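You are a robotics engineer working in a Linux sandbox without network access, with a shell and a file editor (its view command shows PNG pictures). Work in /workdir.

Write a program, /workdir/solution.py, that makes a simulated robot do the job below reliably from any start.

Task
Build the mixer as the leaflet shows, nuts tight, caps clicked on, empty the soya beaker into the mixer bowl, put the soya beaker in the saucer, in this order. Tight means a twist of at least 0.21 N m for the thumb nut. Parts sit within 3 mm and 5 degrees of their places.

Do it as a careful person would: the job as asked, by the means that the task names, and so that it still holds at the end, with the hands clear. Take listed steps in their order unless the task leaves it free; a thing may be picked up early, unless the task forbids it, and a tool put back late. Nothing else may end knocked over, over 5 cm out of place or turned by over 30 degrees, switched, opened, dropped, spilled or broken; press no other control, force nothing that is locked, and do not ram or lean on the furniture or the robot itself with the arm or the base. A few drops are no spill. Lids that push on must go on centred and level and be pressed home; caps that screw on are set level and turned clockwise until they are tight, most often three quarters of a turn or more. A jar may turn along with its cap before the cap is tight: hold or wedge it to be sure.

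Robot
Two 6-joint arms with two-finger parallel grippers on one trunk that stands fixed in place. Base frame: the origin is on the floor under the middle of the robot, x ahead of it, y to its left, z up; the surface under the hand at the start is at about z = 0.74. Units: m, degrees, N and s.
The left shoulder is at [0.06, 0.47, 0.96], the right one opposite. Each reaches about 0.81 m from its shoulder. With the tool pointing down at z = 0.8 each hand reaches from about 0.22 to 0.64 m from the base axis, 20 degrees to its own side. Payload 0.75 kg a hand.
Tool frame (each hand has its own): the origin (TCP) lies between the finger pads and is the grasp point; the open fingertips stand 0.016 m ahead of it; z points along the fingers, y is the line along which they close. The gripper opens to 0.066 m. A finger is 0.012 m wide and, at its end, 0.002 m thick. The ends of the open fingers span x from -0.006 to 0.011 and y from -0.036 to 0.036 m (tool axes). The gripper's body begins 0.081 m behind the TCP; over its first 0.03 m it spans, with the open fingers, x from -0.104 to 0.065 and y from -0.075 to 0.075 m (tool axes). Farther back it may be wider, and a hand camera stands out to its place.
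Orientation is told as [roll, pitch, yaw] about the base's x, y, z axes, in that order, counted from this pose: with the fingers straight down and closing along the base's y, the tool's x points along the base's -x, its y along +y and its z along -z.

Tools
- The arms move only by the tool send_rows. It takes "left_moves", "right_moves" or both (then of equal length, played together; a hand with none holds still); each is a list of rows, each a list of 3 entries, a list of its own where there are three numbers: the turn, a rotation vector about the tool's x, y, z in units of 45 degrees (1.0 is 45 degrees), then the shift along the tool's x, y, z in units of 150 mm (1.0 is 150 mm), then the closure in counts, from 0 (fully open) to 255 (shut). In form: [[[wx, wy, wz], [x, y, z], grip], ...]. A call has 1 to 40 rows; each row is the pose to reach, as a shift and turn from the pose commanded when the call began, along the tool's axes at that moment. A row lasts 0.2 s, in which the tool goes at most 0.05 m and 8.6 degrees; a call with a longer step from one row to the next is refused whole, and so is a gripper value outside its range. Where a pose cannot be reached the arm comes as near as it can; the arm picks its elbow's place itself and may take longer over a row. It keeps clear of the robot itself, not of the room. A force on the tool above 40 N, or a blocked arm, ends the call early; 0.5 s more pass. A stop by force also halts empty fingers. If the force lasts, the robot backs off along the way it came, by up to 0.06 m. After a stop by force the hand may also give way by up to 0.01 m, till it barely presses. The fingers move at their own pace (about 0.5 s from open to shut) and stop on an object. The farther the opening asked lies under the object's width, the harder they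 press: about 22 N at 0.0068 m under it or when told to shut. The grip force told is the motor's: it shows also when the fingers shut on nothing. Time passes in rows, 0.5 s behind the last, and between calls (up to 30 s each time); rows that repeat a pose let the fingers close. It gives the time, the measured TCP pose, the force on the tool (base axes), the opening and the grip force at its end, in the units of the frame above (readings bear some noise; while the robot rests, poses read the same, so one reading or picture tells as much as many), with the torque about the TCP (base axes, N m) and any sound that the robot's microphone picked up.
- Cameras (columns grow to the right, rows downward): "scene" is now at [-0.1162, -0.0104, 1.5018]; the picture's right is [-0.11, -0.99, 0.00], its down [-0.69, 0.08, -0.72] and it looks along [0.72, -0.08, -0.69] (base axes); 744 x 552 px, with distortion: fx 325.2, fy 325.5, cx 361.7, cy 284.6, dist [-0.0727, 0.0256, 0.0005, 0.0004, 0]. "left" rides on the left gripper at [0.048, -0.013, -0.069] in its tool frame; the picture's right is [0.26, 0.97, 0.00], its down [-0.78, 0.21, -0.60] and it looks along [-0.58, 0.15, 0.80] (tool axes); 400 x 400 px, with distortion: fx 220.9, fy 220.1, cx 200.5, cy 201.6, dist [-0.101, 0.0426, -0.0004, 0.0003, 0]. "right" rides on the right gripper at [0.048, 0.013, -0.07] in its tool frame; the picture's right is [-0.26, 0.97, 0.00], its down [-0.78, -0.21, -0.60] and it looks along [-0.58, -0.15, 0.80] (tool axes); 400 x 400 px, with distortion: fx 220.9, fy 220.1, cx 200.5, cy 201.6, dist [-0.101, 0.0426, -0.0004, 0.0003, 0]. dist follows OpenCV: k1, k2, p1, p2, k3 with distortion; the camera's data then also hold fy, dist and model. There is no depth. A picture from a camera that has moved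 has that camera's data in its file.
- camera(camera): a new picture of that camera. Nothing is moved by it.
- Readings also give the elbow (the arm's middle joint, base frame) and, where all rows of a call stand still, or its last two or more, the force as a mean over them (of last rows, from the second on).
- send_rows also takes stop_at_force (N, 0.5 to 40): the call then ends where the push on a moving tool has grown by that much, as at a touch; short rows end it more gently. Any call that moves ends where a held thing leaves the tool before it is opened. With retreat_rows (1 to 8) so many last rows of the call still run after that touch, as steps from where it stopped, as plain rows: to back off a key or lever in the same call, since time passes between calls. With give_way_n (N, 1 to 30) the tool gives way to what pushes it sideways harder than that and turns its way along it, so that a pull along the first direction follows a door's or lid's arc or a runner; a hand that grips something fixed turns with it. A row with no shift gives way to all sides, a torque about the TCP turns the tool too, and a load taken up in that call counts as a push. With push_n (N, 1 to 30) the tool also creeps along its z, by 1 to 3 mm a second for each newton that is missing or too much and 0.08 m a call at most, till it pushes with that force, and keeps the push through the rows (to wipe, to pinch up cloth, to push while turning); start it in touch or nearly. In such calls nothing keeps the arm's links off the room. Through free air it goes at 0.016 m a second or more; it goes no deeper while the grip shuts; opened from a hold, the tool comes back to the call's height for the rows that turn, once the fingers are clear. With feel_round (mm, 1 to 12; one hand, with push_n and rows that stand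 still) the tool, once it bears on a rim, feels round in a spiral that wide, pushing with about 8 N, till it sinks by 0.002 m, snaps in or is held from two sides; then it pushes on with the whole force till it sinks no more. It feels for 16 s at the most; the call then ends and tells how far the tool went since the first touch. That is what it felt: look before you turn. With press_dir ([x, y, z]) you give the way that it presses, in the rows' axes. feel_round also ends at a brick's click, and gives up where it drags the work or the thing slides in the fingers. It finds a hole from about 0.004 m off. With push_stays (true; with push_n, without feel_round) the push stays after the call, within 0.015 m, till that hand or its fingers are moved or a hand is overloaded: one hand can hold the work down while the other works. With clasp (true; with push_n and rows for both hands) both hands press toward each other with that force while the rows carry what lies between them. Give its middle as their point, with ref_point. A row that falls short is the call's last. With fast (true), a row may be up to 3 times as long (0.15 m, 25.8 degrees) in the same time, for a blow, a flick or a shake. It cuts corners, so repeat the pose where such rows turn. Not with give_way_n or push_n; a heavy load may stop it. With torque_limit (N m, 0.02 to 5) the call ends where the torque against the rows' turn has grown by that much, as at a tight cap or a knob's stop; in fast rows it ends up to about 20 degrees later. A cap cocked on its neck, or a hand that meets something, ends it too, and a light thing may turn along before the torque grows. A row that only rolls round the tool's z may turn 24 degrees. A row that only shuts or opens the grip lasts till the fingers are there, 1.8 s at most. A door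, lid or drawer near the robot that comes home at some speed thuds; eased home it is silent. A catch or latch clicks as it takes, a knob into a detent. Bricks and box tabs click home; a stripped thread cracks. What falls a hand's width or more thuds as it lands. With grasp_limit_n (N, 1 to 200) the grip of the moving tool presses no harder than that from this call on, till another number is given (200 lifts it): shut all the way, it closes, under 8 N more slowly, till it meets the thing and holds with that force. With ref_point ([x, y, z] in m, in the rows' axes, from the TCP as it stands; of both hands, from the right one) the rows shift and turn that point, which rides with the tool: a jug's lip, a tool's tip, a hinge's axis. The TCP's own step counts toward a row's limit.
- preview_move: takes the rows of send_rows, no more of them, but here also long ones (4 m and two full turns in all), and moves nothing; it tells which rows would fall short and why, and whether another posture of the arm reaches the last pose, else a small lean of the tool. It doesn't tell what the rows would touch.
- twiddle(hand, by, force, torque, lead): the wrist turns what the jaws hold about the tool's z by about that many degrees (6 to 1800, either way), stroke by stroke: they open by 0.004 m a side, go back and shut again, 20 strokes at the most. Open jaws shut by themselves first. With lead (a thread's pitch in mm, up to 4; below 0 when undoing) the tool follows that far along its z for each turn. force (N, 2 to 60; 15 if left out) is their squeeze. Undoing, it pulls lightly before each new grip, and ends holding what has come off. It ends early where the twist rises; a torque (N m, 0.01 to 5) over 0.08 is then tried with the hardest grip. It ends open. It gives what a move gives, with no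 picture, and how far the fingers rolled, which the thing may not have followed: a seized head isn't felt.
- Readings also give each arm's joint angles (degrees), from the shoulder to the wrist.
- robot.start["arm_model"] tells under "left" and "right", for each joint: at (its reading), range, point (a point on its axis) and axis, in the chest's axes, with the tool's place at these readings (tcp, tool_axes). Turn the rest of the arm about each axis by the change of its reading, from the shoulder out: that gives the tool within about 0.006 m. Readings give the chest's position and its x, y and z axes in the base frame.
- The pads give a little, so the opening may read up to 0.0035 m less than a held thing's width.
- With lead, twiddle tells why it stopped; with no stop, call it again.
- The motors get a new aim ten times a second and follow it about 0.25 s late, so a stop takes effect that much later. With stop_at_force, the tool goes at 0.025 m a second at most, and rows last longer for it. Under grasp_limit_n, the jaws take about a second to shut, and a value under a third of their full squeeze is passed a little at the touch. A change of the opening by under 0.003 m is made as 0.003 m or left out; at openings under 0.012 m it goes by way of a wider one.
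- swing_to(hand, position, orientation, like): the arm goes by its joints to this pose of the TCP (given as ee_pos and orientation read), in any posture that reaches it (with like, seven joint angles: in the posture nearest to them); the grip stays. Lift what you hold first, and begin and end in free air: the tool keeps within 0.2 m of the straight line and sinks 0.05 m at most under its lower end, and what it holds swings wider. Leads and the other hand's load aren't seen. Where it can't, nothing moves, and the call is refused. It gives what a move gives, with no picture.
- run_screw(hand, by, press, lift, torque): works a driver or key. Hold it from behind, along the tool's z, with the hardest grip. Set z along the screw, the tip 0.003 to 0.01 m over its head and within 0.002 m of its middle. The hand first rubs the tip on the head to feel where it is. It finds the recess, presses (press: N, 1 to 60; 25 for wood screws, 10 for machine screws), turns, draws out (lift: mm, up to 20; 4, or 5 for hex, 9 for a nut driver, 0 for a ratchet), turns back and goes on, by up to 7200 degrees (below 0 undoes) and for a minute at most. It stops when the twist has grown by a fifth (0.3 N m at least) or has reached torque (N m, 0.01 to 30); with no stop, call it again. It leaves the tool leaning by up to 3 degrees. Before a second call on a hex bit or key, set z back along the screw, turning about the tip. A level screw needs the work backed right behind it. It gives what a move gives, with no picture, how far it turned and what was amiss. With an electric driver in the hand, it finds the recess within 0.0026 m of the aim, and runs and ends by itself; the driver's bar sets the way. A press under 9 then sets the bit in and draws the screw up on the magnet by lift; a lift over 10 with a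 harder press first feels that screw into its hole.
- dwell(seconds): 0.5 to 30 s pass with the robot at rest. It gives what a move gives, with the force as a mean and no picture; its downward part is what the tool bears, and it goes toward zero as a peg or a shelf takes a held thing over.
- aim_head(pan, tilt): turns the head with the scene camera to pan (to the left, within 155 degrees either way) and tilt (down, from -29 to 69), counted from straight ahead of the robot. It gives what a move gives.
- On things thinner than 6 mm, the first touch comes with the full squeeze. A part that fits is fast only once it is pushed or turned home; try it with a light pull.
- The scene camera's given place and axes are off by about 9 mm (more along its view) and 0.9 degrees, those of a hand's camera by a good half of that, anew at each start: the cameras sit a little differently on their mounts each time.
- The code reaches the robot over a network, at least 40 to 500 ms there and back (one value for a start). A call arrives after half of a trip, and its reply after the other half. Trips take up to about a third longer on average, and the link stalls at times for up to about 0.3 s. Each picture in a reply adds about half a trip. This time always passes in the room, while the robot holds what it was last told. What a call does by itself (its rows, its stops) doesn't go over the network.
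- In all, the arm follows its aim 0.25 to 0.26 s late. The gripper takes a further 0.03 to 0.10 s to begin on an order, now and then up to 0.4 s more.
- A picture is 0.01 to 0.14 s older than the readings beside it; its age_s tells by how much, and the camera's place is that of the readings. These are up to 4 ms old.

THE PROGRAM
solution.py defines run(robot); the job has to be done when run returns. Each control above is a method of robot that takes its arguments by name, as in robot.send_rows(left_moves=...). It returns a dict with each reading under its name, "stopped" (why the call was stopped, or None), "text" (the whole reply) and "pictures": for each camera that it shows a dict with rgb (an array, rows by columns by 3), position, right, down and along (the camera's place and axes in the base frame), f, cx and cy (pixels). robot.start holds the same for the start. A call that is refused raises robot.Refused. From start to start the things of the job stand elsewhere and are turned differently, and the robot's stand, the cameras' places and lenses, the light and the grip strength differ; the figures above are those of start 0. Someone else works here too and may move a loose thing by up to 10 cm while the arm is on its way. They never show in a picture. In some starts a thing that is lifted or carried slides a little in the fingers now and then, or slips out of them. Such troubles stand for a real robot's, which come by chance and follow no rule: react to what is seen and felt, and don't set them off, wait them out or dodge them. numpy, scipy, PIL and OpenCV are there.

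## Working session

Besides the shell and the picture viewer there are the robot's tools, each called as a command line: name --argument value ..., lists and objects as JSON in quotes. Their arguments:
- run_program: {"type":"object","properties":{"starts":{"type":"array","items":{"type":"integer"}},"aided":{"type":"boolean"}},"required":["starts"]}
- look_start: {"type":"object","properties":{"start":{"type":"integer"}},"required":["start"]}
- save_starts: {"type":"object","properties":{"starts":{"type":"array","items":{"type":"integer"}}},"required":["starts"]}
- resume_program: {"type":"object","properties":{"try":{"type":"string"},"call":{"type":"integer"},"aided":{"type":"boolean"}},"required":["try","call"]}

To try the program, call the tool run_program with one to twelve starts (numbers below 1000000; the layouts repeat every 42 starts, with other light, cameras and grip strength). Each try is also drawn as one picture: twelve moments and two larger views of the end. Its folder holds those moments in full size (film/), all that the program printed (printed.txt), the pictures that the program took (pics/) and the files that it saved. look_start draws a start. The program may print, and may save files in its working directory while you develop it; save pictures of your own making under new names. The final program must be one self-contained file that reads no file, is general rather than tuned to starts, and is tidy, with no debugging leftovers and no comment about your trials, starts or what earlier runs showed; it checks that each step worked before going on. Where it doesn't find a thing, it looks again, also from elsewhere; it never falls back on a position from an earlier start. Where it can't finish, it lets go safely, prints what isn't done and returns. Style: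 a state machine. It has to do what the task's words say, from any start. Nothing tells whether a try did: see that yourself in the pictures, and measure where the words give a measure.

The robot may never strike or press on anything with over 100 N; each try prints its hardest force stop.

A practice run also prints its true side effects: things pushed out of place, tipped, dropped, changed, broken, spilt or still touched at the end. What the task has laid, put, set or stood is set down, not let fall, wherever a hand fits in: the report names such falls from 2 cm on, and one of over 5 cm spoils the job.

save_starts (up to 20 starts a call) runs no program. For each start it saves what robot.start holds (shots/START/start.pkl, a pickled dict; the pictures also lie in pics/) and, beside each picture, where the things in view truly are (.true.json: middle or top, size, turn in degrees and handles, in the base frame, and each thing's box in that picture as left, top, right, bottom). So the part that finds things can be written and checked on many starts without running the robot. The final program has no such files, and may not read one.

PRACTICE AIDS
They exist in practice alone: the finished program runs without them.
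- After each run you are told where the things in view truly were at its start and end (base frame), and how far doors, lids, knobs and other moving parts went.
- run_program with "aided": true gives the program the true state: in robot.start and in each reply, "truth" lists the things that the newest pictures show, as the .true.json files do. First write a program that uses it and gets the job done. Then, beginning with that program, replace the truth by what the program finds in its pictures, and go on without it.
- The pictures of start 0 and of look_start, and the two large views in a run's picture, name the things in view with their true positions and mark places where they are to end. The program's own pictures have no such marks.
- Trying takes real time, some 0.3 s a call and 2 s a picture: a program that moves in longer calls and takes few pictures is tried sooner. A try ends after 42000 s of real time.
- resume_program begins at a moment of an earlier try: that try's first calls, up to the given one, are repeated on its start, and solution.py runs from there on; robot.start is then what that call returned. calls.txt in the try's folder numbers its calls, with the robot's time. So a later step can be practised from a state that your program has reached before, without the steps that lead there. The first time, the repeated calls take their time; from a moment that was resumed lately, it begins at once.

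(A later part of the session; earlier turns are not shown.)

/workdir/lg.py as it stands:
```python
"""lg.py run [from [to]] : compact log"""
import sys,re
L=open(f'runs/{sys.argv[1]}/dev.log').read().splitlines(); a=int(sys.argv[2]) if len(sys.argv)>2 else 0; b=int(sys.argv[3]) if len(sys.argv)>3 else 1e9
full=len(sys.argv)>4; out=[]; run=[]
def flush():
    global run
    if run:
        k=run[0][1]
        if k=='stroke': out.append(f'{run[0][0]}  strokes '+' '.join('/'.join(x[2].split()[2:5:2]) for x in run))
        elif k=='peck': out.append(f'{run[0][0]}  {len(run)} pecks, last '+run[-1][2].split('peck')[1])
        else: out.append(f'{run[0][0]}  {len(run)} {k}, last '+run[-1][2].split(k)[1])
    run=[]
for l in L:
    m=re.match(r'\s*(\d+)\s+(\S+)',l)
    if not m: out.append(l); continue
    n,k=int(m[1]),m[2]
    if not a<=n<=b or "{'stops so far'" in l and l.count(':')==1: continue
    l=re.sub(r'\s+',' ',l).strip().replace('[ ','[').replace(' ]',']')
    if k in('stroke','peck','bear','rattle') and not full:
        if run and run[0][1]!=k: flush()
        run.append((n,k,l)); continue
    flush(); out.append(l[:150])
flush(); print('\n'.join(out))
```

View /workdir/v/a.png

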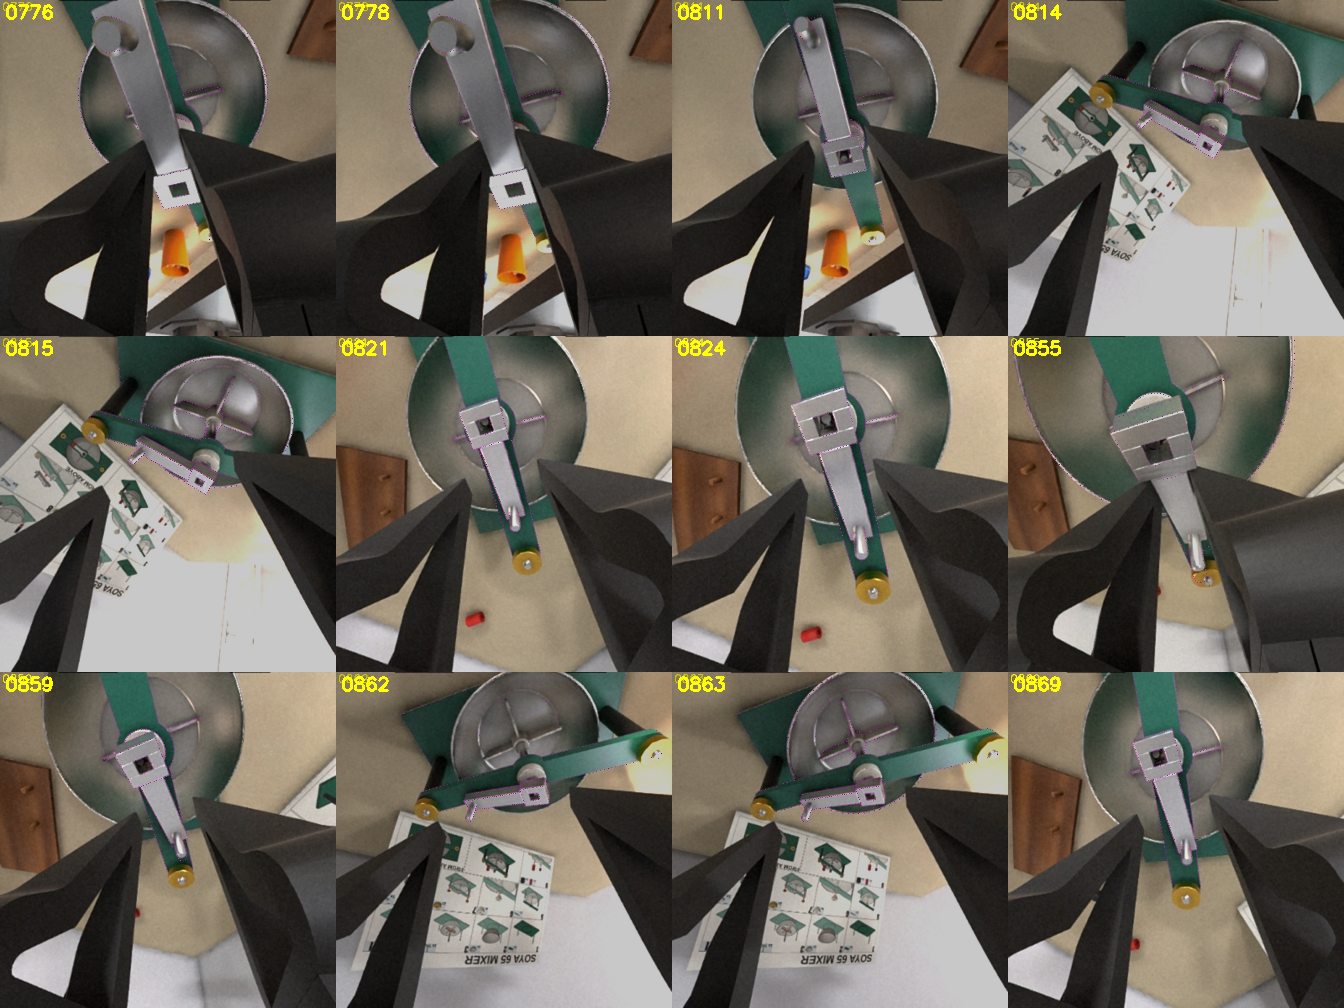

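```bash
cd /workdir && cat tr.py; python tr.py 072_start61 770 870 paddle crank:paddle; grep -n -i "paddle\|crank" src/d_parts.py
```

```text
"""tr.py run n0 n1 thing[:parent] ... : estimate relative to a reference thing, and the truth"""
exec(open('/workdir/dev/lib.py').read())
L=pickle.load(open(f'runs/{sys.argv[1]}/looks.pkl','rb')); a,b=int(sys.argv[2]),int(sys.argv[3]); step=int(os.environ.get('S',1))
f=lambda v:'[%s]'%' '.join('%.1f'%x for x in v)
def tru(l,n,near):
    c=[t for t in l['truth'] or [] if NAMES.get(t['name'])==n and 'centre' in t]
    return min(c,key=lambda t:norm(np.array(t['centre'])-near)) if c else None
for l in [l for l in L if a<=l['n']<=b][::step]:
    out='%d'%l['n']
    for arg in sys.argv[4:]:
        n,ref=(arg.replace('_',' ').split(':')+['stand'])[:2]; R=[e for e in l['est'] if e[0]==ref][0][1]; rm=apply(R,KINDS[ref].shape.centre); tr=tru(l,ref,rm)
        es=[e for e in l['est'] if e[0]==n]
        if not es: continue
        e=min(es,key=lambda e:norm(e[1][:3,3]-rm)-e[2]); P=apply(e[1],KINDS[n].shape.corners); m=apply(e[1],KINDS[n].shape.centre); t=tru(l,n,m)
        out+=' | %s%s %s tilt%s yaw%.0f'%(n,'*'*e[2],f((m-rm)*1e3),f(e[1][:2,2]/DEG),heading(e[1][:,0])/DEG)
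        if t and tr: out+=' T%s t%d y%d'%(f((np.array(t['centre'])-tr['centre'])*1e3),t['tilt'],t['yaw'])
    print(out,''.join(n[0].upper() if ok else n[0] for n,ok in l['seen'] if ok is not None))
772 | paddle [0.7 0.6 14.9] tilt[-0.0 -0.0] yaw41 T[1.0 1.0 17.0] t0 y-48 | crank* [68.2 -312.3 -34.3] tilt[-0.7 0.4] yaw-107 T[69.0 -312.0 -35.0] t0 y-107 CC
774 | paddle [0.7 0.6 14.9] tilt[-0.1 -0.1] yaw42 T[1.0 1.0 17.0] t0 y-48 | crank* [7.4 -7.3 113.2] tilt[-0.7 -0.4] yaw-48 T[8.0 -7.0 112.0] t0 y-48 BBBPC
776 | paddle [0.6 0.5 14.9] tilt[-0.1 -0.1] yaw42 T[1.0 1.0 17.0] t0 y-48 | crank* [20.0 -21.9 103.5] tilt[-0.1 0.0] yaw-48 T[20.0 -22.0 102.0] t0 y-48 BBBPC
778 | paddle [0.6 0.4 14.8] tilt[-0.1 -0.1] yaw42 T[1.0 1.0 17.0] t0 y-48 | crank* [20.4 -23.1 90.5] tilt[-0.4 -0.0] yaw-48 T[21.0 -23.0 89.0] t0 y-48 BSBPC
807 | paddle [0.3 0.8 15.3] tilt[-0.2 -0.0] yaw42 T[0.0 2.0 17.0] t1 y-48 | crank* [23.8 -26.9 63.0] tilt[2.5 -6.2] yaw-50 T[25.0 -28.0 64.0] t16 y-49 BSBPC
811 | paddle [0.2 1.0 14.7] tilt[-0.2 0.1] yaw43 T[0.0 2.0 17.0] t0 y-47 | crank [24.7 -25.3 65.6] tilt[7.8 -10.1] yaw-45 T[26.0 -26.0 64.0] t17 y-44 BSBPC
814 | paddle [0.1 0.9 14.7] tilt[-0.2 0.1] yaw43 T[0.0 2.0 17.0] t0 y-47 | crank [25.7 -24.7 63.4] tilt[9.4 -11.7] yaw-46 T[26.0 -26.0 64.0] t17 y-44 CBP
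815 | paddle [-0.1 0.8 14.1] tilt[-0.2 0.1] yaw43 T[0.0 2.0 17.0] t0 y-47 | crank [25.4 -25.0 63.9] tilt[9.7 -11.9] yaw-46 T[26.0 -26.0 64.0] t17 y-44 BSBPC
821 | paddle [-0.1 0.8 14.1] tilt[-0.2 0.1] yaw43 T[0.0 2.0 17.0] t0 y-47 | crank [25.3 -25.7 64.7] tilt[11.2 -12.1] yaw-44 T[26.0 -26.0 64.0] t17 y-44 BPC
824 | paddle [-0.1 0.8 14.0] tilt[-0.2 0.0] yaw43 T[0.0 2.0 17.0] t0 y-47 | crank [25.4 -25.7 64.7] tilt[11.2 -12.0] yaw-44 T[26.0 -26.0 64.0] t17 y-44 BPC
855 | paddle [0.5 1.2 13.5] tilt[-0.0 -0.1] yaw50 T[-1.0 1.0 17.0] t2 y-39 | crank* [26.4 -25.0 71.4] tilt[8.7 -8.5] yaw-47 T[27.0 -24.0 66.0] t18 y-47 BBBPC
859 | paddle [-0.5 0.0 13.6] tilt[-0.4 -0.2] yaw52 T[-2.0 0.0 17.0] t0 y-38 | crank [28.2 -22.8 67.3] tilt[12.0 -7.6] yaw-39 T[29.0 -22.0 64.0] t17 y-39 BSBPC
862 | paddle [-0.5 0.2 13.5] tilt[-0.4 -0.1] yaw52 T[-2.0 0.0 17.0] t0 y-38 | crank [27.9 -22.9 65.3] tilt[13.1 -8.8] yaw-40 T[29.0 -22.0 64.0] t17 y-39 BCS
863 | paddle [-0.8 -0.3 13.0] tilt[-0.2 0.0] yaw52 T[-2.0 0.0 17.0] t0 y-38 | crank [28.2 -22.5 66.4] tilt[13.2 -9.0] yaw-40 T[29.0 -22.0 64.0] t17 y-39 BSBPC
869 | paddle [-0.9 -0.3 13.5] tilt[-0.1 -0.1] yaw52 T[-2.0 0.0 17.0] t0 y-38 | crank [28.5 -22.7 66.0] tilt[13.9 -8.9] yaw-39 T[29.0 -22.0 64.0] t17 y-39 BPC
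5:POST_X, POST_TOP, PLATE_TOP, CRANK_PIN_X, HUB_WALL = 125, 137, 12, 70, 11.6
53:def paddle_shape():
85:def crank_shape():
88:    shape.disc(3.7, 11.5, 34, "steel", chamfer=(1, 2.5), x=CRANK_PIN_X)
175:    "crank cap": Kind(cap_shape(10.6, 38, "red"), "red", 0, pinches((0, 0, 24), 21.2, 10) + end_pinches(38, 11), True),
178:    "paddle": Kind(paddle_shape(), "white", 90, pinches((0, 0, 96), 12, 2)),
179:    "crank": Kind(crank_shape(), "steel", 360,
181:                  pinches((CRANK_PIN_X, 0, 23), 7.4, 9, rough=True)),
```

```bash
cd /workdir && for r in runs/07[02]_* runs/069* runs/06[0-8]_*; do [ -f $r/dev.log ] && awk -v r=$r '/== fit \(fit the crank\)/{on=1;s=r} on&&/peck|rattle|let go/{gsub(/ +/," "); s=s " |" $0} on&&/check_seat|SETBACK/{print s; on=0}' $r/dev.log | cut -c1-420; done
```

```text
runs/070_start47 | 718 peck off [0. 0.] rim 22.0 yaw 0.1 at [ 0.2 -0.4 13.7] | 725 let go at [2.2 0.3 1. ] seen True [ 0.2 -1.4 2. ]
runs/070_start58 | 933 peck off [0. 0.] rim 22.0 yaw -0.1 at [ 0.2 -0.6 8.6] | 939 let go at [-0.4 -1.9 2.2] seen True [-0.6 -0. 1.1]
runs/070_start68 | 807 peck off [0. 0.] rim 22.0 yaw -0.0 at [-0.3 0.6 13.3] | 815 let go at [-1.1 0.1 1.3] seen True [ 0.1 -0.2 2.6]
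runs/070_start73 | 755 peck off [0. 0.] rim 22.0 yaw 0.0 at [ 0.2 -0.2 15.2] | 760 peck off [0. 0.] rim 16.1 yaw -0.0 at [ 0.2 -1.2 16. ] | 764 peck off [1.4 0. ] rim 16.0 yaw -0.1 at [ 1.3 -2.4 3.9] | 771 let go at [-0.2 -2.1 4.4] seen True [-0.5 -0.6 4.6]
runs/072_start130
runs/072_start130 | 721 peck off [0. 0.] rim 22.0 yaw 0.4 at [-1. 1.2 21.8] | 726 peck off [0. 0.] rim 21.7 yaw -0.4 at [-1.4 -4. 10.8] | 731 rattle 9.0 [ 0.4 -0.4 1.6] | 738 let go at [ 1.7 -1.1 1.2] seen True [-0.3 0.3 1.2]
runs/072_start61 | 781 peck off [0. 0.] rim 22.0 yaw -0.1 at [ 0.4 -1.5 12.4] | 786 rattle 5.6 [1.7 2.5 5.6] | 790 rattle 5.6 [1.2 1.5 5.9] | 794 rattle 5.4 [0.8 1.1 5.7] | 798 rattle 5.6 [1.5 1.1 5.5] | 802 rattle 5.6 [1.1 1.2 5.4] | 806 rattle 5.7 [1.9 1.5 5.6] | 811 let go at [1.7 1.1 5.8] seen True [-0.1 0.8 11.9]
runs/072_start61 | 832 rattle 11.5 [-0.3 3.3 11.5] | 837 rattle 8.6 [-0.8 3.3 9.7] | 842 rattle 7.2 [-0.7 2.6 6.8] | 846 rattle 6.6 [0.1 3.3 7.5] | 850 rattle 6.2 [-1. 2.1 7.4] | 854 rattle 6.8 [-0.2 2.9 7.4] | 859 let go at [ 0. 3.7 22.5] seen True [-0.1 0.2 14.6]
runs/072_start61 | 883 rattle 13.7 [ 0.2 4.3 14.3] | 888 rattle 12.1 [-0.7 2.4 14.6] | 893 rattle 11.4 [-1.1 2.7 14.1] | 898 rattle 11.3 [-1.1 3.6 13.2] | 903 rattle 9.4 [-0.8 3.7 11.4] | 908 rattle 8.0 [-0.7 4.8 9.6] | 913 let go at [-2.6 5.6 26.5] seen False [ 0. 0. 14.8]
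runs/072_start63 | 929 peck off [0. 0.] rim 22.0 yaw -0.2 at [ 0.6 -1.5 13.8] | 937 let go at [1.2 0.3 1.4] seen True [-0.4 0. 2.4]
runs/061_start88 | 783 peck off [0. 0.] at [ 1. 1. 23.4] | 787 peck off [0. 0.] at [-0.4 -0.8 23.1] | 791 peck off [1.4 0. ] at [-0.5 2. 10.9] | 798 let go at [-1.2 -1.3 3.6] seen True [-0.1 -0.1 1.3]
runs/062_start8 | 777 peck off [0. 0.] at [ 0.6 1.2 14.7] | 784 let go at [-0. 1.1 -0.1] seen True [-0.1 0.3 1.7]
runs/063_start12 | 709 peck off [0. 0.] at [-1.4 1.7 14.6] | 716 let go at [-2.8 1.8 -1.7] seen True [-1.1 0.1 1.3]
runs/063_start25 | 745 peck off [0. 0.] at [ 0.2 -0.9 14.8] | 750 rattle 5.8 [3.2 1.8 2.4] | 757 let go at [1.5 1.3 5.4] seen True [-0.6 0. 9. ]
runs/063_start25 | 778 rattle 8.2 [-1. 0.2 1.3] | 784 let go at [-0.8 1.3 -1.4] seen True [-0.1 -0.4 1.3]
runs/063_start4 | 690 peck off [0. 0.] at [ 0.2 -2.5 11.9] | 698 let go at [ 0.5 0.4 -1.6] seen True [ 0.1 -0.2 0.5]
```

```bash
cd /workdir && sed -n 40,112p src/d_parts.py; sed -n 140,190p src/d_parts.py
```

```text
    shape.turned(ring, "green", creases=(1, 2, 3), solid=False)
    for x in (-POST_X, POST_X):
        shape.disc(3.9, PLATE_TOP, POST_TOP, "steel", chamfer=(1, 2), x=x)
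    return shape.finish()


def bowl_shape():
    wall = [(0, 0), (55.5, 0), (69, 18), (77.7, 36), (83.2, 54), (88, 72.5), (0, 72.5)]
    shape = Shape(1.5).turned(wall, "steel", creases=(5,), hollow=True).hole(86.4, 72.5, "steel")
    shape.turned([(66, 16), (58.5, 6), (0, 6)], "steel", creases=(1,), solid=False)
    return shape.turned([(3.6, 6), (3.6, 16), (2.6, 20), (0, 20)], "steel", solid=False).finish()


def paddle_shape():
    shape = Shape(0.8).disc(11, 0, 30.5, "white", chamfer=(1, 1))
    blade = np.array([(x, y, z) for y in (-1.45, 1.45) for x, z in ((5, 1), (49, 1), (57, 23.7), (5, 23.7))])
    for R in QUARTERS:
        shape.hull(blade @ R.T, "white")
    shape.disc(6, 30, 106, "steel", chamfer=(1, 1))
    shape.box((-4.1, 4.1), (-4.1, 4.1), (105.5, 122), "steel", creases=True)
    return shape.disc(3.3, 121.5, 133, "steel", chamfer=(1, 2)).finish()


def sleeve_shape():
    return Shape(1.0).disc(9.8, 0, 95, "black").hole(4.4, 95, "black").hole(4.4, 0, "black", -1).finish()


def bridge_shape():
    shape = Shape(1.0).box((-POST_X, POST_X), (-14, 14), (0, 10), "green")
    shape.disc(20.9, 0, 10, "green").hole(10.6, 10, "green")
    for x in (-POST_X, POST_X):
        shape.disc(14, 0, 10, "green", x=x).hole(4.5, 10, "green", x=x)
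    return shape.finish()


def bush_shape():
    shape = Shape(0.7).disc(9.9, 0, 10.5, "white", bevel=1.0).disc(15, 10, 20, "white", bevel=0.7, creases=(2,))
    return shape.hole(6.4, 20, "white").hole(6.4, 0, "white", -1).finish()


def nut_shape():
    shape = Shape(0.7).disc(13.7, 3.5, 14, "brass", bevel=1.0).disc(7.7, 0, 4, "brass", bevel=0.5, creases=(1,))
    return shape.hole(4.1, 14, "brass").hole(4.1, 0, "brass", -1).finish()


def crank_shape():
    shape = Shape(0.8).box((-12, 12), (-12, 12), (0, 12), "steel", creases=True, bevel=0.3)
    shape.box((11, 79), (-7.8, 7.8), (0, 11.7), "steel", creases=True, bevel=1.0)
    shape.disc(3.7, 11.5, 34, "steel", chamfer=(1, 2.5), x=CRANK_PIN_X)
    return shape.square_hole(4.5, 12, "steel").finish()


def cap_shape(radius, height, material):
    return Shape(0.6).disc(radius, 0, height, material, chamfer=(2, 2)).hole(3.4, 0, material, -1).finish()


def beaker_shape():
    return Shape(1.0).turned([(0, 0), (23.7, 0), (27.9, 85), (0, 85)], "orange", creases=(2,), hollow=True).finish()


def saucer_shape():
    a = np.linspace(0, np.pi / 2, 5)
    corner = np.vstack([np.column_stack([23.4 + r * np.cos(a), 23.4 + r * np.sin(a), z + 0 * a])
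                        for r, z in ((21.3, 0), (24, 11.5))])
    return Shape(1.0).hull(np.vstack([corner @ R.T for R in QUARTERS]), "blue").finish()


def board_shape():
    return Shape(1.5).box((-105, 105), (-55, 55), (0.5, 8), "wood").finish()


def leaflet_shape():
    wedge = [(x, y, z) for x, z in ((-90, 0), (100, 0), (45, 266)) for y in (-200, 200)]
    return [Pinch(UP * length / 2 * MM, UP * side, length * MM, depth * MM, ANY_LEAN, True) for side in (1, -1)]


def rim_pinches():
    """One finger inside the bowl's slanting wall and one outside."""
    return [Pinch(R @ [83 * MM, 0, 57 * MM], R @ unit([18.5, 0, -5]) * side, 2 * MM, 6 * MM, (0, -20, 20, -35, 35))
            for R in (rot_z(h * DEG) for h in ALL_ROUND) for side in (1, -1)]


class Kind:
    """period: the turn about its z after which it looks the same (0 if it is round)."""

    def __init__(self, shape, material, period, pinches=(), topples=False, vessel=False):
        self.shape, self.material, self.period = shape, material, period * DEG
        self.pinches, self.topples, self.vessel = pinches, topples, vessel

    def alike(self, T):
        """The poses in which it looks the same as at T."""
        return [T @ pose(rot_z(a)) for a in np.arange(0, 2 * np.pi - 0.01, self.period or 15 * DEG)]


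KINDS = {
    "stand": Kind(stand_shape(), "green", 180),
    "board": Kind(board_shape(), "wood", 180),
    "saucer": Kind(saucer_shape(), "blue", 90),
    "beaker": Kind(beaker_shape(), "orange", 0, pinches((0, 0, 70), 54.5, 4, leans=ANY_LEAN + (-61, 61, -68, 68)), vessel=True),
    "bridge": Kind(bridge_shape(), "green", 180,
                   pinches((0, 0, 5), 42, 13, ACROSS + (75, 105, 255, 285, 62, 118, 242, 298), (0, -12, 12, -24, 24)) +
                   [pinch for y in (-15, 15) for pinch in pinches((0, y, 5), HUB_WALL, 13, ACROSS, ANY_LEAN[:5], True)]),
    "leaflet": Kind(leaflet_shape(), "white", 360),
    "bowl": Kind(bowl_shape(), "steel", 0, rim_pinches(), vessel=True),
    "sleeve": Kind(sleeve_shape(), "black", 0, pinches((0, 0, 78), 19.6, 2) + pinches((0, 0, 62), 19.6, 2) +
                   pinches((0, 0, 62), 19.6, 11, ACROSS), True),
    "nut": Kind(nut_shape(), "brass", 0, low_pinches(0, 9, 27.5) + end_pinches(14, 10) +
                pinches((0, 0, 5.5), 27.5, 12, rough=True), True),
    "crank cap": Kind(cap_shape(10.6, 38, "red"), "red", 0, pinches((0, 0, 24), 21.2, 10) + end_pinches(38, 11), True),
    "shaft cap": Kind(cap_shape(9, 16, "black"), "black", 0, pinches((0, 0, 9), 18, 11) + end_pinches(16, 11) +
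                      pinches((0, 0, 7), 18, 12, rough=True), True),
    "paddle": Kind(paddle_shape(), "white", 90, pinches((0, 0, 96), 12, 2)),
    "crank": Kind(crank_shape(), "steel", 360,
                  low_pinches(0, 7, 24, ACROSS) + low_pinches(24, 7, 15.6, ACROSS) +
                  pinches((CRANK_PIN_X, 0, 23), 7.4, 9, rough=True)),
    "bush": Kind(bush_shape(), "white", 0, pinches((0, 0, 15.5), 30, 12) + end_pinches(20, 10) +
                 pinches((0, 0, 12), 30, 13, rough=True), True),
}
FOREARM = Shape(8.0).box((-38, 38), (-45, 45), (-300, 30), "black").finish()
PEG = Shape().disc(4.5, 0, 20, "wood").finish()
ELBOW_ROOM = Shape(8.0).disc(110, 0, 1, "wood").finish()
BARE_POST = Shape().disc(4, 0, POST_TOP, "steel").finish()
MIXER = (Shape().box((-145, 145), (-75, 75), (0, 13), "green").disc(88, 13, 87, "steel")
         .box((-139, 139), (-15, 15), (13, 137), "green").box((-82, 82), (-15, 15), (137, 180), "steel").finish())
```

```bash
cd /workdir && sed -n 150,297p src/f_arm.py
```

```text
        keep = np.exp(-travel / 0.25 - 0.002)
        self.doubt[:, 0, 0] += (1 - keep ** 2) * (25 - self.doubt[:, 0, 0])
        self.doubt[:, [0, 1], [1, 0]] *= keep
        dragged = (sense == 0) & (np.abs(miss) > 0.15 * DEG)
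        sense = np.where(dragged, np.sign(miss), sense)
        h = np.column_stack([np.abs(sense), -sense])
        Ph = np.einsum("jab,jb->ja", self.doubt, h)
        gain = Ph / (1 + (h * Ph).sum(1, keepdims=True))
        self.doubt -= gain[:, :, None] * Ph[:, None]
        self.learnt = np.clip(self.learnt + gain * miss[:, None], -self.LEARNABLE, self.LEARNABLE)

    def commands_along(self, path):
        """Commands that make the readings follow path, where that ends, and which way each joint went last."""
        commands, last, sense = [], self.q, np.zeros(6)
        for q in path:
            moving = np.abs(q - last) > 0.02 * DEG
            sense = np.where(moving, np.sign(q - last), sense)
            sag, half = self.play(q)
            if not commands:
                commands.append(last - sag + sense * half)
            last = np.where(moving, q, last)
            commands.append(last - sag + sense * half)
        return commands, last, sense

    def rows_for(self, commands):
        """Splits the commands into steps that a row may take."""
        steps, last = [], self.command
        for q in commands:
            count, load = 0, 1.0
            while load >= 1:
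                count = int(max(count, 1) * load - 1e-9) + 1
                part = [last + (q - last) * k / count for k in range(count + 1)]
                tools = [self.chain(p)[0] for p in part]
                gaps = [pose_gap(a, b) for a, b in zip(tools, tools[1:])]
                turn = 8.3 * DEG if (q != last)[:5].any() else 23 * DEG
                load = max(max(norm(gap[:3]) / 0.048, norm(gap[3:]) / turn) for gap in gaps)
            steps += part[1:]
            last = q
        return steps

    def send(self, commands, **options):
        """Plays joint commands; returns the last reply."""
        steps = self.rows_for(commands)
        while True:
            batch, steps = steps[:40], steps[40:]
            back = inv(self.chain(self.command)[0])
            rows = [[list(rot_log(D[:3, :3]) / (45 * DEG)), list(D[:3, 3] / 0.15), self.grip]
                    for D in (back @ self.chain(q)[0] for q in batch)]
            reply = self.read(self.robot.send_rows(**{self.side + "_moves": rows}, **options))
            self.command = batch[-1]
            self.clicked |= any(word in str(reply.get("heard")) for word in ("snap", "click"))
            self.stopped = reply["stopped"] or next((key for key in reply if "out of reach" in key), None)
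            if self.stopped:
                self.command = self.q.copy()
            if self.stopped or not steps:
                return reply

    def follow(self, path, rest=3, contact=False, **options):
        """Moves along a path of readings and ends with the motors at ease. Free moves teach it the play."""
        travel = 0.4 * norm((path[-1] - self.q)[:5])
        if travel > 0.1:
            self.learnt[:, 0] *= 0.3
        commands, end, sense = self.commands_along(path)
        reply = self.send(commands + commands[-1:] * rest + [end - self.play(end)[0]], **options)
        self.learn_play(*((0 * end, 0 * sense) if self.stopped or contact else (self.q - end, sense)), travel)
        return reply

    def ramp(self, command, rows, rest):
        return self.send([self.command + (command - self.command) * min(1, (k + 1) / rows) for k in range(rows + rest)])

    def relax(self, rows=1):
        """Takes the load off the motors where the arm stands."""
        return self.ramp(self.q - self.play(self.q)[0], rows, rows > 1)

    def bear(self, q, force, point):
        """Commands the posture q, and so far beyond it that a point of the tool pushes with the force."""
        torques = force @ self.levers(point)[:3]
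        sag, half = self.play(q)
        return self.ramp(q - sag + np.clip(torques, -1, 1) * half + torques / self.STIFFNESS, 2, 2)

    def straight(self, goal, step=0.02, start=None):
        """Readings along the straight way to goal, or None."""
        start = self.pose if start is None else start
        gap = pose_gap(goal, start)
        count = int(max(norm(gap[:3]), norm(gap[3:]) * 0.2) / step) + 1
        path = [self.solve(nudged(start, gap * (k + 1) / count), -2 * DEG) for k in range(count)]
        if any(q is None for q in path):
            return None
        return path if np.abs(np.diff([self.readings_for(start)] + path, axis=0)).max() < 30 * DEG else None

    def move(self, goal, step=0.02, **options):
        path = self.straight(goal, step)
        if path is None:
            raise Setback("a straight move is out of reach")
        return self.follow(path, **options)

    def levers(self, point):
        """How a point of the tool shifts, and how the tool turns, with each joint."""
        T, axes, points = self.chain(self.q + self.errors[:6])
        return np.vstack([cross(axes, apply(T, point) - points).T, axes.T])

    def miss(self, goal, point):
        return np.r_[apply(goal, point) - apply(self.pose, point), pose_gap(goal, self.pose)[3:]]

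    def trim(self, miss, levers, allowed):
        """The change of readings that best makes up for a miss. Each joint that moves adds scatter."""
        miss, J = miss / allowed, levers / allowed[:, None]
        best = miss @ miss, np.zeros(6)
        for choice in range(1, 64):
            free, dq = [j for j in range(6) if choice >> j & 1], np.zeros(6)
            dq[free] = np.linalg.lstsq(J[:, free], miss, rcond=1e-3)[0]
            cost = norm(J @ dq - miss) ** 2 + 0.5 * norm((J * self.SCATTER)[:, free]) ** 2
            if cost < best[0]:
                best = cost, dq
        return best[1]

    def settle(self, goal, point=(0, 0, 0), across=MM, along=2 * MM, lean=DEG, turn=None, tries=5, hover=0.0):
        """Brings a point of the tool to its place in goal, or to where a dip by hover will take it there."""
        allowed = np.array([across, across, along, lean, lean, turn or lean])
        for _ in range(tries):
            miss, levers = self.miss(goal, point), self.levers(point)
            if hover:
                shear = np.eye(6)
                shear[:2, 2] = -levers[:2, 1] / levers[2, 1]
                miss, levers = shear @ miss + np.eye(6)[2] * hover, shear @ levers
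            dq = self.trim(miss, levers, allowed)
            if within(miss, allowed) or not dq.any():
                break
            self.follow([self.q + dq])
            if self.stopped:
                break

    def dip(self, point, depth):
        """Lowers a point of the tool by the shoulder alone, which bears lightly on whatever stops it."""
        step = -np.eye(6)[1] * depth / self.levers(point)[2, 1]
        self.follow([self.q + step / 2, self.q + step], 4, depth > 0)

    def set_grip(self, gap, rows=1, **options):
        self.grip = int(np.clip(round(255 * (1 - gap / self.OPENING)), 0, 255))
        return self.send([self.command] * rows, **options)

    def swing(self, T):
        """A long move through free air that also puts the command at a known place."""
        angles = Rotation.from_matrix(T[:3, :3] @ TOOL_DOWN).as_euler("xyz", degrees=True)
        self.read(self.robot.swing_to(hand=self.side, position=list(T[:3, 3]), orientation=list(angles)))
        self.command = self.inverse(T)
```

```bash
cd /workdir && grep -h -A1 "pick crank [rl]" runs/*/dev.log | grep -o "lean [0-9]* w [0-9]*" | sort | uniq -c; sed -n 1,135p src/j_carry.py
```

```text
     18 lean 0 w 16
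      1 lean 0 w 24
      1 lean 0 w 7
      2 lean 15 w 16
      1 lean 15 w 24
      2 lean 15 w 7
      1 lean 30 w 24
      1 lean 30 w 7
# ---------------------------------------------------------------------------
# Carrying: choosing a grasp that suits both ends of the way, picking up, setting down
# ---------------------------------------------------------------------------

Plan = namedtuple("Plan", "cost hand grasp opening back target")
LIFT = 0.035
HOVER = 4 * MM
HOPELESS = 25.0
SAUCER_FLOOR = 4.5 * MM


def meets_table(T):
    """A quick test of tool poses: whether the gripper's body, its camera or a fingertip would be in the table."""
    corners = np.array([(-108, 80, -76), (-108, -80, -76), (72, 80, -76), (72, -80, -76), (72, 0, -60), (9, 0, 16)]) * MM
    return (T[..., 2, :3] @ corners.T).min(-1) + T[..., 2, 3] < TABLE_Z - 2 * MM


def carrying_costs(hand, ways, start, targets, rise, finesse, extra=None):
    """How awkward it is for the arm to go with each grasp (rows) from start to each target (columns).
    extra gives a further cost for the tool's poses at the targets."""
    at_start = start @ np.array([way.entry for way in ways])
    cost = (0.5 * hand.strain(at_start) + 0.1 * hand.strain(raised(at_start, LIFT)) + 0.3 * hand.view_cost(at_start) +
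            [0.3 * (way.lean / 45) ** 2 + 0.5 * way.pinch.rough for way in ways])
    costs, good = np.full((len(ways), len(targets)), np.inf), np.flatnonzero(np.isfinite(cost) & ~meets_table(at_start))
    for some in np.array_split(good, len(good) * len(targets) // 50000 + 1):
        at_end = targets[None] @ np.array([way.held for way in ways])[some, None]
        roll = hand.readings_for(at_end)[..., 5] - hand.readings_for(at_start[some])[:, None, 5]
        costs[some] = cost[some, None] + 0.05 * np.abs(roll) + finesse * (
            0.5 * hand.strain(at_end) + 0.5 * hand.strain(raised(at_end, rise)) + hand.view_cost(at_end) +
            2 * (1 + at_end[..., 2, 2])) + (extra(at_end) if extra else 0) + np.where(meets_table(at_end), np.inf, 0)
    return costs


def exit_room(hand, around, T, pinch, rise):
    """How near the hand comes to other things as it comes down to T, opens and draws back."""
    opening = min(pinch.width + 8 * MM, hand.OPENING)
    poses = [raised(T, height) for height in (0, rise / 2, rise)] + [backed(T, 0.025)]
    return min(hand.clearance(around, P, opening, False) for P in poses)


def carries_level(hand, A, B):
    """Whether the hand can get from A to B, high over the table, without tipping what it holds."""
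    def top(T, height, pull):
        return pose(T[:3, :3], np.r_[T[:2, 3] + unit(hand.shoulder[:2] - T[:2, 3]) * pull, height])

    return any(any(hand.level_ways(top(A, height, pull), top(B, height, pull)))
               for height in (0.98, 1.05) for pull in (0, 0.04))


def plan_carry(hands, thing, start, targets, rise, extra=None, rough=False, foresee=False):
    """The best way to take the thing from start to one of the targets, coming down from rise above it."""
    world, targets, ways = thing.world, np.array(targets), list(grasps(thing.kind, start, rough))
    if not ways:
        return None
    costs = np.array([carrying_costs(hand, ways, start, targets, rise, 0.4 if rough else 1, extra) for hand in hands])
    for failed in thing.failed:
        costs += 1.5 * np.array([[np.abs(np.diag(failed.T @ start[:3, :3] @ way.entry[:3, :3])).min() > 0.95] for way in ways])
    around, near_start = world.obstacles(thing), world.obstacles(thing, foresee=foresee)
    everything = world.obstacles(thing, foresee=foresee)
    everything.add(thing.shape, start)
    entries, exits, best = {}, {}, None
    for h, i, j in zip(*np.unravel_index(np.argsort(costs, None)[:np.isfinite(costs).sum()], costs.shape)):
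        hand, way, cost = hands[h], ways[i], costs[h, i, j]
        if best and cost > best.cost or len(exits) > 500:
            break
        if (h, i) not in entries:
            entries[h, i] = hand.access(start @ way.entry, way.pinch, near_start, everything)
        if entries[h, i]:
            end = raised(targets[j] @ way.held, 2 * MM * rough)
            key = h, way.pinch.width, np.round(end, 2).tobytes()
            if key not in exits:
                exits[key] = exit_room(hand, around, end, way.pinch, rise)
            opening, back, side = entries[h, i]
            cost += 4 * soft(side, 4.5 * MM, MM) + 0.3 * (soft(exits[key], 6 * MM, 0) + soft(opening - way.pinch.width, 0.02, 0))
            if exits[key] > 0.3 * MM and (not best or cost < best.cost) and (
                    not thing.kind.vessel or carries_level(hand, start @ way.held, end)):
                best = Plan(cost, hand, way, opening, back, targets[j])
    return best


def free_spots(thing, R, room_map, shoulder, most):
    """Poses, with their costs, in which the thing may be put aside, turned by R."""
    shape, xy = thing.shape, CELLS[::3, ::3].reshape(-1, 2)
    footprint = (shape.cloud[::max(1, len(shape.cloud) // 60)] - shape.centre) @ R[:2].T
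    room = read_map(room_map, xy[:, None] + footprint).min(1)
    reach = np.linalg.norm(xy - shoulder[:2], axis=1)
    costs = 0.5 * ((reach - 0.42) / 0.12) ** 2 + 2 * soft(room, 0.05, 0.012) ** 2 + soft(xy[:, 0], 0.32, 0.26)
    costs[(room < 0.012) | (xy[:, 0] < 0.27) | (reach > 0.72)] = np.inf
    for _ in range(most):
        k = costs.argmin()
        if np.isfinite(costs[k]):
            yield costs[k], resting_pose(shape, R, xy[k], TABLE_Z)
            costs[np.linalg.norm(xy - xy[k], axis=1) < 0.06] = np.inf


def ways_to_rest(thing):
    """Upright, and on its side as well unless it stands upright now; in every heading that matters.
    A thing that leans or stands on its head need only be tipped so far that it settles by itself."""
    kind, upright = thing.kind, thing.pose[2, 2]
    turns = [rot_z(yaw * DEG) for yaw in range(0, round(kind.period / DEG) or 1, 15)]
    if kind.topples and upright < 0.9:
        tipped = rot_y((16 if upright > 0.5 else 90 if upright > -0.7 else 102) * DEG)
        turns += [rot_z(yaw * DEG) @ tipped for yaw in range(0, 360, 30)]
    return turns


def plan_staging(hands, thing, finisher, targets, rise, extra=None):
    """The best way to put the thing where it is handier for the finishing hand to take it on to the targets.
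    The plan's cost is that of both ways."""
    room_map, targets, spots = thing.world.room_map(thing), np.array(targets), []
    for R in ways_to_rest(thing):
        ways = list(grasps(thing.kind, settled(thing, pose(R))))
        for cost, T in free_spots(thing, R, room_map, finisher.shoulder, 60 if not thing.kind.period and R[2, 2] > 0.99 else 8):
            some = targets[::1 if extra else 1 + len(targets) // 12]
            onward = carrying_costs(finisher, ways, settled(thing, T), some, rise, 1, extra).min()
            spots.append([cost + min(onward, HOPELESS - 5 * T[2, 2]), T, cost, False])
    for _ in range(12):
        spots = sorted(spots, key=first)[:150]
        poses = [(T, spot) for spot in spots for T in thing.kind.alike(spot[1])]
        plan = spots and plan_carry(hands, thing, thing.pose, [T for T, _ in poses], LIFT,
                                    lambda _: np.array([spot[0] for _, spot in poses]), rough=True)
        if not plan:
            return None
        spot = next(spot for T, spot in poses if (T == plan.target).all())
        if spot[3]:
            break
        onward = plan_carry([finisher], thing, settled(thing, spot[1]), targets, rise, extra, foresee=True)
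        cost = spot[2] + (onward.cost if onward else HOPELESS - 5 * spot[1][2, 2])
        plan, worse = plan._replace(cost=plan.cost + cost - spot[0]), cost > spot[0] + 0.7
        spot[0], spot[3] = cost, True
        if not worse:
            break
    return plan
```

```bash
cd /workdir && grep -A1 "pick crank [rl].* w 24" runs/*/dev.log | cut -c1-200; sed -n 135,299p src/j_carry.py; sed -n 120,139p src/d_parts.py
```

```text
runs/054_start94/dev.log:  909   pick crank right cost 0.2 lean 0 w 24 [ 331.8 -206.7  757.1] -> [ 441.9 -132.7  870.1]
runs/054_start94/dev.log-  920    gap 23.2 in hand [-1.4 -0.1  0.9] turn [ 1.2 -0.4 -0.7]
--
runs/069_start58/dev.log:  187   pick crank right cost 1.8 lean 15 w 24 [ 628.1 -141.6  757. ] -> [ 372.8 -535.   740. ]
runs/069_start58/dev.log-  199    gap 23.4 in hand [ 0.7 -0.9  1.6] turn [ 0.5 -2.4  0.3]
--
runs/070_start58/dev.log:  238   pick crank right cost 2.0 lean 30 w 24 [ 596.8 -129.7  757.1] -> [ 401.5 -516.   740. ]
runs/070_start58/dev.log-  250    gap 23.4 in hand [ 1.5 -1.2  1. ] turn [ 3.6 -1.2  2.4]

def remoteness(hands, point):
    """How far a point lies too far out, or too close to the trunk, for an easy grasp."""
    return max(min(norm((point - hand.shoulder)[:2]) for hand in hands) - 0.62, 0.28 - point[0], 0)


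def plan_drag(hands, thing):
    """A way to drag a thing toward the wrist, in from afar or out from beside the stand:
    pinched anyhow, or the bridge by shut fingers in its hub."""
    world, hooked, options = thing.world, thing.name == "bridge", []
    around, everything = world.obstacles(thing), world.obstacles()

    def trouble(point):
        return remoteness(hands, point) + 0.6 * max(0, 0.1 - plate_distances(place_of(world["stand"].pose), point[None, :2])[0])

    points = np.unique([pinch.point for pinch in thing.kind.pinches[:1 if hooked else None]], axis=0)
    for point, yaw, lean in itertools.product(apply(thing.pose, points), ALL_ROUND, (15, 30, 38, 44, 48, -15, -30)):
        R = rot_z(yaw * DEG) @ rot_y(-lean * DEG) @ TOOL_DOWN
        T = pose(R, point - R @ [PAD_X, 0, 10 * MM])
        T = raised(T, world.floor_at(thing.middle) + 2.5 * MM - apply(T, hand_shape(0).corners)[:, 2].min())
        for hand, length in itertools.product(hands, (0.02, 0.04, 0.07)):
            shift = np.r_[-unit(R[:2, 2]) * length, 0, 0, 0, 0]
            gain = trouble(thing.middle) - trouble(thing.middle + shift[:3])
            gain = max(gain, remoteness(hands, thing.middle) - remoteness(hands, thing.middle + shift[:3]))
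            if gain > 0.01 and hand.solve(T, -DEG) is not None and hand.solve(nudged(T, shift), DEG) is not None:
                cost = np.abs(hand.readings_for(T)[[1, 5]]) @ [2, 0.1] + length - 20 * gain
                options += [(cost - 20 * opening, hand, T, shift, opening) for opening in ([0] if hooked else [0.06, 0.042])]
    for cost, hand, T, shift, opening in sorted(options, key=first):
        ways = [(nudged(T, shift * share), raised(nudged(thing.pose, shift * share), 4 * MM)) for share in (0.3, 0.6, 1)]
        if (hand.clearance(around if hooked else everything, T, opening) > MM and hand.solve(backed(T, 0.04)) is not None and
                all(min(hand.clearance(around, P, opening), around.clearance(thing.shape, Q)) > MM for P, Q in ways)):
            entry = inv(thing.pose) @ T
            return Plan(cost, hand, Grasp(entry, entry, None, 0), opening, 0.04, nudged(thing.pose, shift))
    return None


def drag(thing, plan):
    """Drags the thing along the table. It may turn in the fingers, so it has to be found anew."""
    hand, shift = plan.hand, np.r_[(plan.target - thing.pose)[:2, 3], 0, 0, 0, 0]
    reach_for(thing, plan)
    hand.set_grip(0, 2)
    thing.reset(thing.estimator, plan.target, variances(10, 10))
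    thing.known = thing.examined = False
    hand.move(nudged(hand.pose, shift), 0.006)
    hand.set_grip(plan.opening, 2)
    hand.withdraw()


def reach_for(thing, plan):
    """Brings the fingers round the thing, looking at it twice on the way."""
    hand, planned = plan.hand, thing.pose

    def goal(back):
        return backed(thing.pose @ plan.grasp.entry, back)

    def confirm():
        seen = hand.look(thing, others=2) or hand.look(thing, others=0)
        if not seen or norm(thing.pose[:3, 3] - planned[:3, 3]) > 12 * MM:
            thing.known = not thing.loose
            raise Setback("the %s is not where it was seen" % thing.name)
        if thing.loose and end_evidence(hand.view, thing, inv(hand.view.pose) @ thing.pose) < -0.9:
            thing.local = thing.local @ pose(UPSIDE_DOWN, 2 * thing.shape.centre)
            raise Setback("the %s is the other way round" % thing.name)

    hand.set_grip(plan.opening)
    hand.travel(goal(plan.back))
    confirm()
    hand.settle(goal(plan.back), across=2.5 * MM, along=8 * MM, lean=3 * DEG, tries=2)
    hand.move(goal(0.018))
    hand.check()
    confirm()
    hand.settle(goal(0.018), across=1.2 * MM, along=5 * MM, lean=1.5 * DEG, tries=3)
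    thing.failed.append(goal(0)[:3, :3])
    hand.move(goal(0), 0.01)
    hand.check()
    if (hand.pose - goal(0))[2, 3] > 6 * MM:
        thing.examined = False
        raise Setback("the fingers are held up at the %s" % thing.name)
    hand.settle(goal(0), across=1.2 * MM, along=1.0 * MM, lean=1.5 * DEG, tries=3)
    hand.check()


def take_hold(thing, plan):
    reach_for(thing, plan)
    plan.hand.take(thing, plan.grasp)
    thing.failed.clear()


def pick_up(thing, plan):
    hand, world, start = plan.hand, thing.world, thing.pose
    take_hold(thing, plan)
    if thing.name == "sleeve" and start[2, 2] > 0.9 and start[2, 3] > TABLE_Z + 4 * MM:
        world.pegs.append((PEG, start))
    for other in world.standing():
        if other.loose and leaning(other.pose) > 5 * DEG:
            other.examined = False
    hand.lift(LIFT)
    hand.check()
    hand.look(thing, others=1)


def resting_tool_pose(thing, target, tool_axes):
    """The tool's pose, near the planned turn tool_axes, that holds the thing as it would rest at target."""
    R = target[:3, :3] if thing.kind.period else tool_axes @ thing.local[:3, :3]
    R = rot_between(R[:, 2], target[:3, 2]) @ R
    return pose(R, apply(target, thing.shape.centre) - R @ thing.shape.centre) @ inv(thing.local)


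def set_down(hand, target, tool_axes, support=None):
    """Lowers what the hand holds till it rests at target, lets go and draws back."""
    thing, around = hand.held, [support] if support else []
    local = inv(support.pose) @ target if support else target

    def goal(height):
        return raised(resting_tool_pose(thing, support.pose @ local if support else local, tool_axes), height)

    hand.travel(goal(LIFT))
    if not hand.look(*around, thing) and support and support.missed:
        support.known = False
        raise Setback("the %s is not where it was seen" % support.name)
    hand.move(goal(HOVER + 2 * MM), 0.01)
    hand.check()
    foot = apply(thing.local, thing.shape.centre)
    hand.settle(goal(0), foot, across=2 * MM, along=3 * MM, lean=1.5 * DEG, tries=3, hover=HOVER + 2 * MM)
    for _ in range(3):
        aim = min(apply(hand.pose, foot)[2], apply(goal(0), foot)[2]) - 6 * MM
        hand.dip(foot, apply(hand.pose, foot)[2] - aim)
        hand.check()
        if apply(hand.pose, foot)[2] > aim + 2.5 * MM:
            break
    hand.relax()
    hand.let_go()
    thing.reset(thing.estimator, raised(settled(thing, thing.pose), SAUCER_FLOOR * bool(support)),
                variances([2.5, 2.5, 0.2 + bool(support)], [0.05, 0.05, 3]))
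    hand.withdraw()
    thing.known = hand.look(thing)
    thing.examined = thing.known and target[2, 2] > 0.99


def easiest_target(hand, targets, support):
    """Of the poses in which the held thing may be set on a support, the one that suits the arm best, and the tool's axes."""
    obstacles = hand.world.obstacles(support)
    tools = np.array(targets) @ inv(hand.held.local)
    costs = hand.strain(tools) + hand.strain(raised(tools, LIFT)) + hand.view_cost(tools)
    for k in np.argsort(costs)[:np.isfinite(costs).sum()]:
        if exit_room(hand, obstacles, tools[k], hand.pinch, LIFT) > 0 and hand.route(raised(tools[k], LIFT)):
            return targets[k], tools[k][:3, :3]
    raise NoWay("the %s can't be set down as it is held" % hand.held.name)


def put_aside(hand):
    """Sets what the hand holds on a free spot: upright if that can be done, else the way up that it was taken."""
    thing, world = hand.held, hand.world
    room_map, obstacles, options = world.room_map(), world.obstacles(), []
    taken = settled(thing, hand.taken_at)[:3, :3]
    rests = [taken, rot_between(taken[:, 2], UP) @ taken] if abs(taken[2, 2]) < 0.5 else [taken]
    for yaw, rest in itertools.product(range(0, 360, 20), rests):
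        R = rot_z(yaw * DEG) @ rest
        for cost, target in free_spots(thing, R, room_map, hand.shoulder, 12):
            T = target @ inv(thing.local)
            options.append((cost + hand.strain(T) + hand.strain(raised(T, LIFT)) - R[2, 2], target, T))
    for cost, target, T in sorted(options, key=first):
        if cost < np.inf and exit_room(hand, obstacles, T, hand.pinch, LIFT) > 0 and hand.route(raised(T, LIFT)):
            return set_down(hand, target, T[:3, :3])
    raise Setback("there is no free spot for the %s" % thing.name)
# A place to pinch: the point and the closing line on the thing, the width there, how far ahead of the
# TCP the point is to lie, the leans of the tool about the closing line, and whether it will do only for
# shifting the thing about the table.
Pinch = namedtuple("Pinch", "point closing width depth leans rough", defaults=[False])
ALL_ROUND = range(0, 360, 15)
ANY_LEAN = (0, -15, 15, -30, 30, -38, 38, -45, 45, -53, 53)
ACROSS = (90, 270)


def pinches(point, width, depth, headings=ALL_ROUND, leans=ANY_LEAN, rough=False):
    return [Pinch(np.array(point) * MM, rot_z(h * DEG)[:, 0], width * MM, depth * MM, leans, rough) for h in headings]


def low_pinches(x, z, width, headings=ALL_ROUND):
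    """For a flat thing: a leaning tool takes it higher up, to keep the fingertips off the table."""
    return pinches((x, 0, z), width, 19 - z, headings, ANY_LEAN[:3]) + pinches((x, 0, 9), width, 12, headings, ANY_LEAN[3:])


def end_pinches(length, depth):
    """By the two ends, for a short thing that lies on its side."""
```

```bash
cd /workdir && python lg.py 054_start94 909 960 | cut -c1-150; python tr.py 054_start94 918 950 crank:paddle | cut -c1-120;  python tr.py 070_start58 248 262 crank:crank | cut -c1-120; ls runs/072_start61/ck runs/072_start64/ck | tr '\n' ' '; cat dev/x.py
```

```text
909 == fetch (fit the crank) t 2116
909 pick crank right cost 0.2 lean 0 w 24 [331.8 -206.7 757.1] -> [441.9 -132.7 870.1]
920 gap 23.2 in hand [-1.4 -0.1 0.9] turn [1.2 -0.4 -0.7]
920 == fit (fit the crank) t 2140
931  1 pecks, last  off [0. 0.] at [-1.1 -0.9 15.4]
936  1 rattle, last  12.0 [-2. -0.3 5.6]
943 let go at [-1.6 -1.3 0.5] seen True [-0.3 0.8 0.3]
943 == check_seat (fit the crank) t 2191
947 == fetch (fit the crank cap) t 2199
951 make_out crank cap True 1.13 axis [-5.6 -8.3 -0.]
951 pick crank cap right cost 2.1 lean 15 w 21 [622.9 -484.8 750.5] -> [397. -78.4 875.]
920 | crank* [-111.1 -74.7 -34.5] tilt[-0.6 -0.7] yaw106 T[-110.0 -74.0 -34.0] t0 y107 BC
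922 | crank* [-32.0 46.0 109.7] tilt[-0.9 -0.1] yaw128 T[-32.0 46.0 109.0] t1 y128 BBBPC
924 | crank* [-18.8 25.3 105.7] tilt[0.0 -0.1] yaw128 T[-19.0 26.0 105.0] t1 y128 BBBPC
926 | crank* [-17.7 26.8 90.3] tilt[-0.2 -0.0] yaw128 T[-18.0 27.0 89.0] t1 y128 BBBPC
939 | crank* [-20.2 25.6 62.1] tilt[0.9 0.2] yaw128 T[-20.0 26.0 61.0] t2 y128 BBBPC
943 | crank [-21.9 26.6 61.4] tilt[-0.3 0.6] yaw129 T[-22.0 27.0 59.0] t7 y129 BSBPC
946 | crank [-21.2 26.4 57.5] tilt[-2.8 2.9] yaw131 T[-22.0 27.0 59.0] t7 y129 BCS
947 | crank [-20.8 27.1 57.4] tilt[-2.9 3.6] yaw130 T[-22.0 27.0 59.0] t7 y129 BSBPC
949 | crank [-20.8 27.1 57.4] tilt[-2.9 3.6] yaw130 T[-22.0 27.0 59.0] t7 y129 
250 | crank* [0.0 0.0 0.0] tilt[4.2 1.1] yaw82 T[0.0 0.0 0.0] t0 y81 BC
252 | crank* [0.0 0.0 0.0] tilt[1.8 -0.0] yaw180 T[0.0 0.0 0.0] t4 y179 BCBC
259 | crank [0.0 0.0 0.0] tilt[0.0 0.0] yaw-180 T[0.0 0.0 0.0] t0 y180 BCNC
runs/072_start61/ck: 0039.pkl 0054.pkl 0061.pkl 0081.pkl 0104.pkl 0133.pkl 0151.pkl 0176.pkl 0200.pkl 0252.pkl 0291.pkl 0328.pkl 0390.pkl 0470.pkl 0510.pkl 0557.pkl 0648.pkl 0678.pkl 0761.pkl 0818.pkl 0866.pkl 0926.pkl 0938.pkl 0950.pkl 0956.pkl 0979.pkl  runs/072_start64/ck: 0039.pkl 0059.pkl 0068.pkl 0094.pkl 0115.pkl 0136.pkl 0156.pkl 0177.pkl 0206.pkl 0243.pkl 0280.pkl 0315.pkl 0362.pkl 0369.pkl 0392.pkl 0413.pkl 0434.pkl RESUME='/workdir/runs/063_start4/ck/0787.pkl'
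UNTIL=lambda job,state: job.steps[-1].done
```

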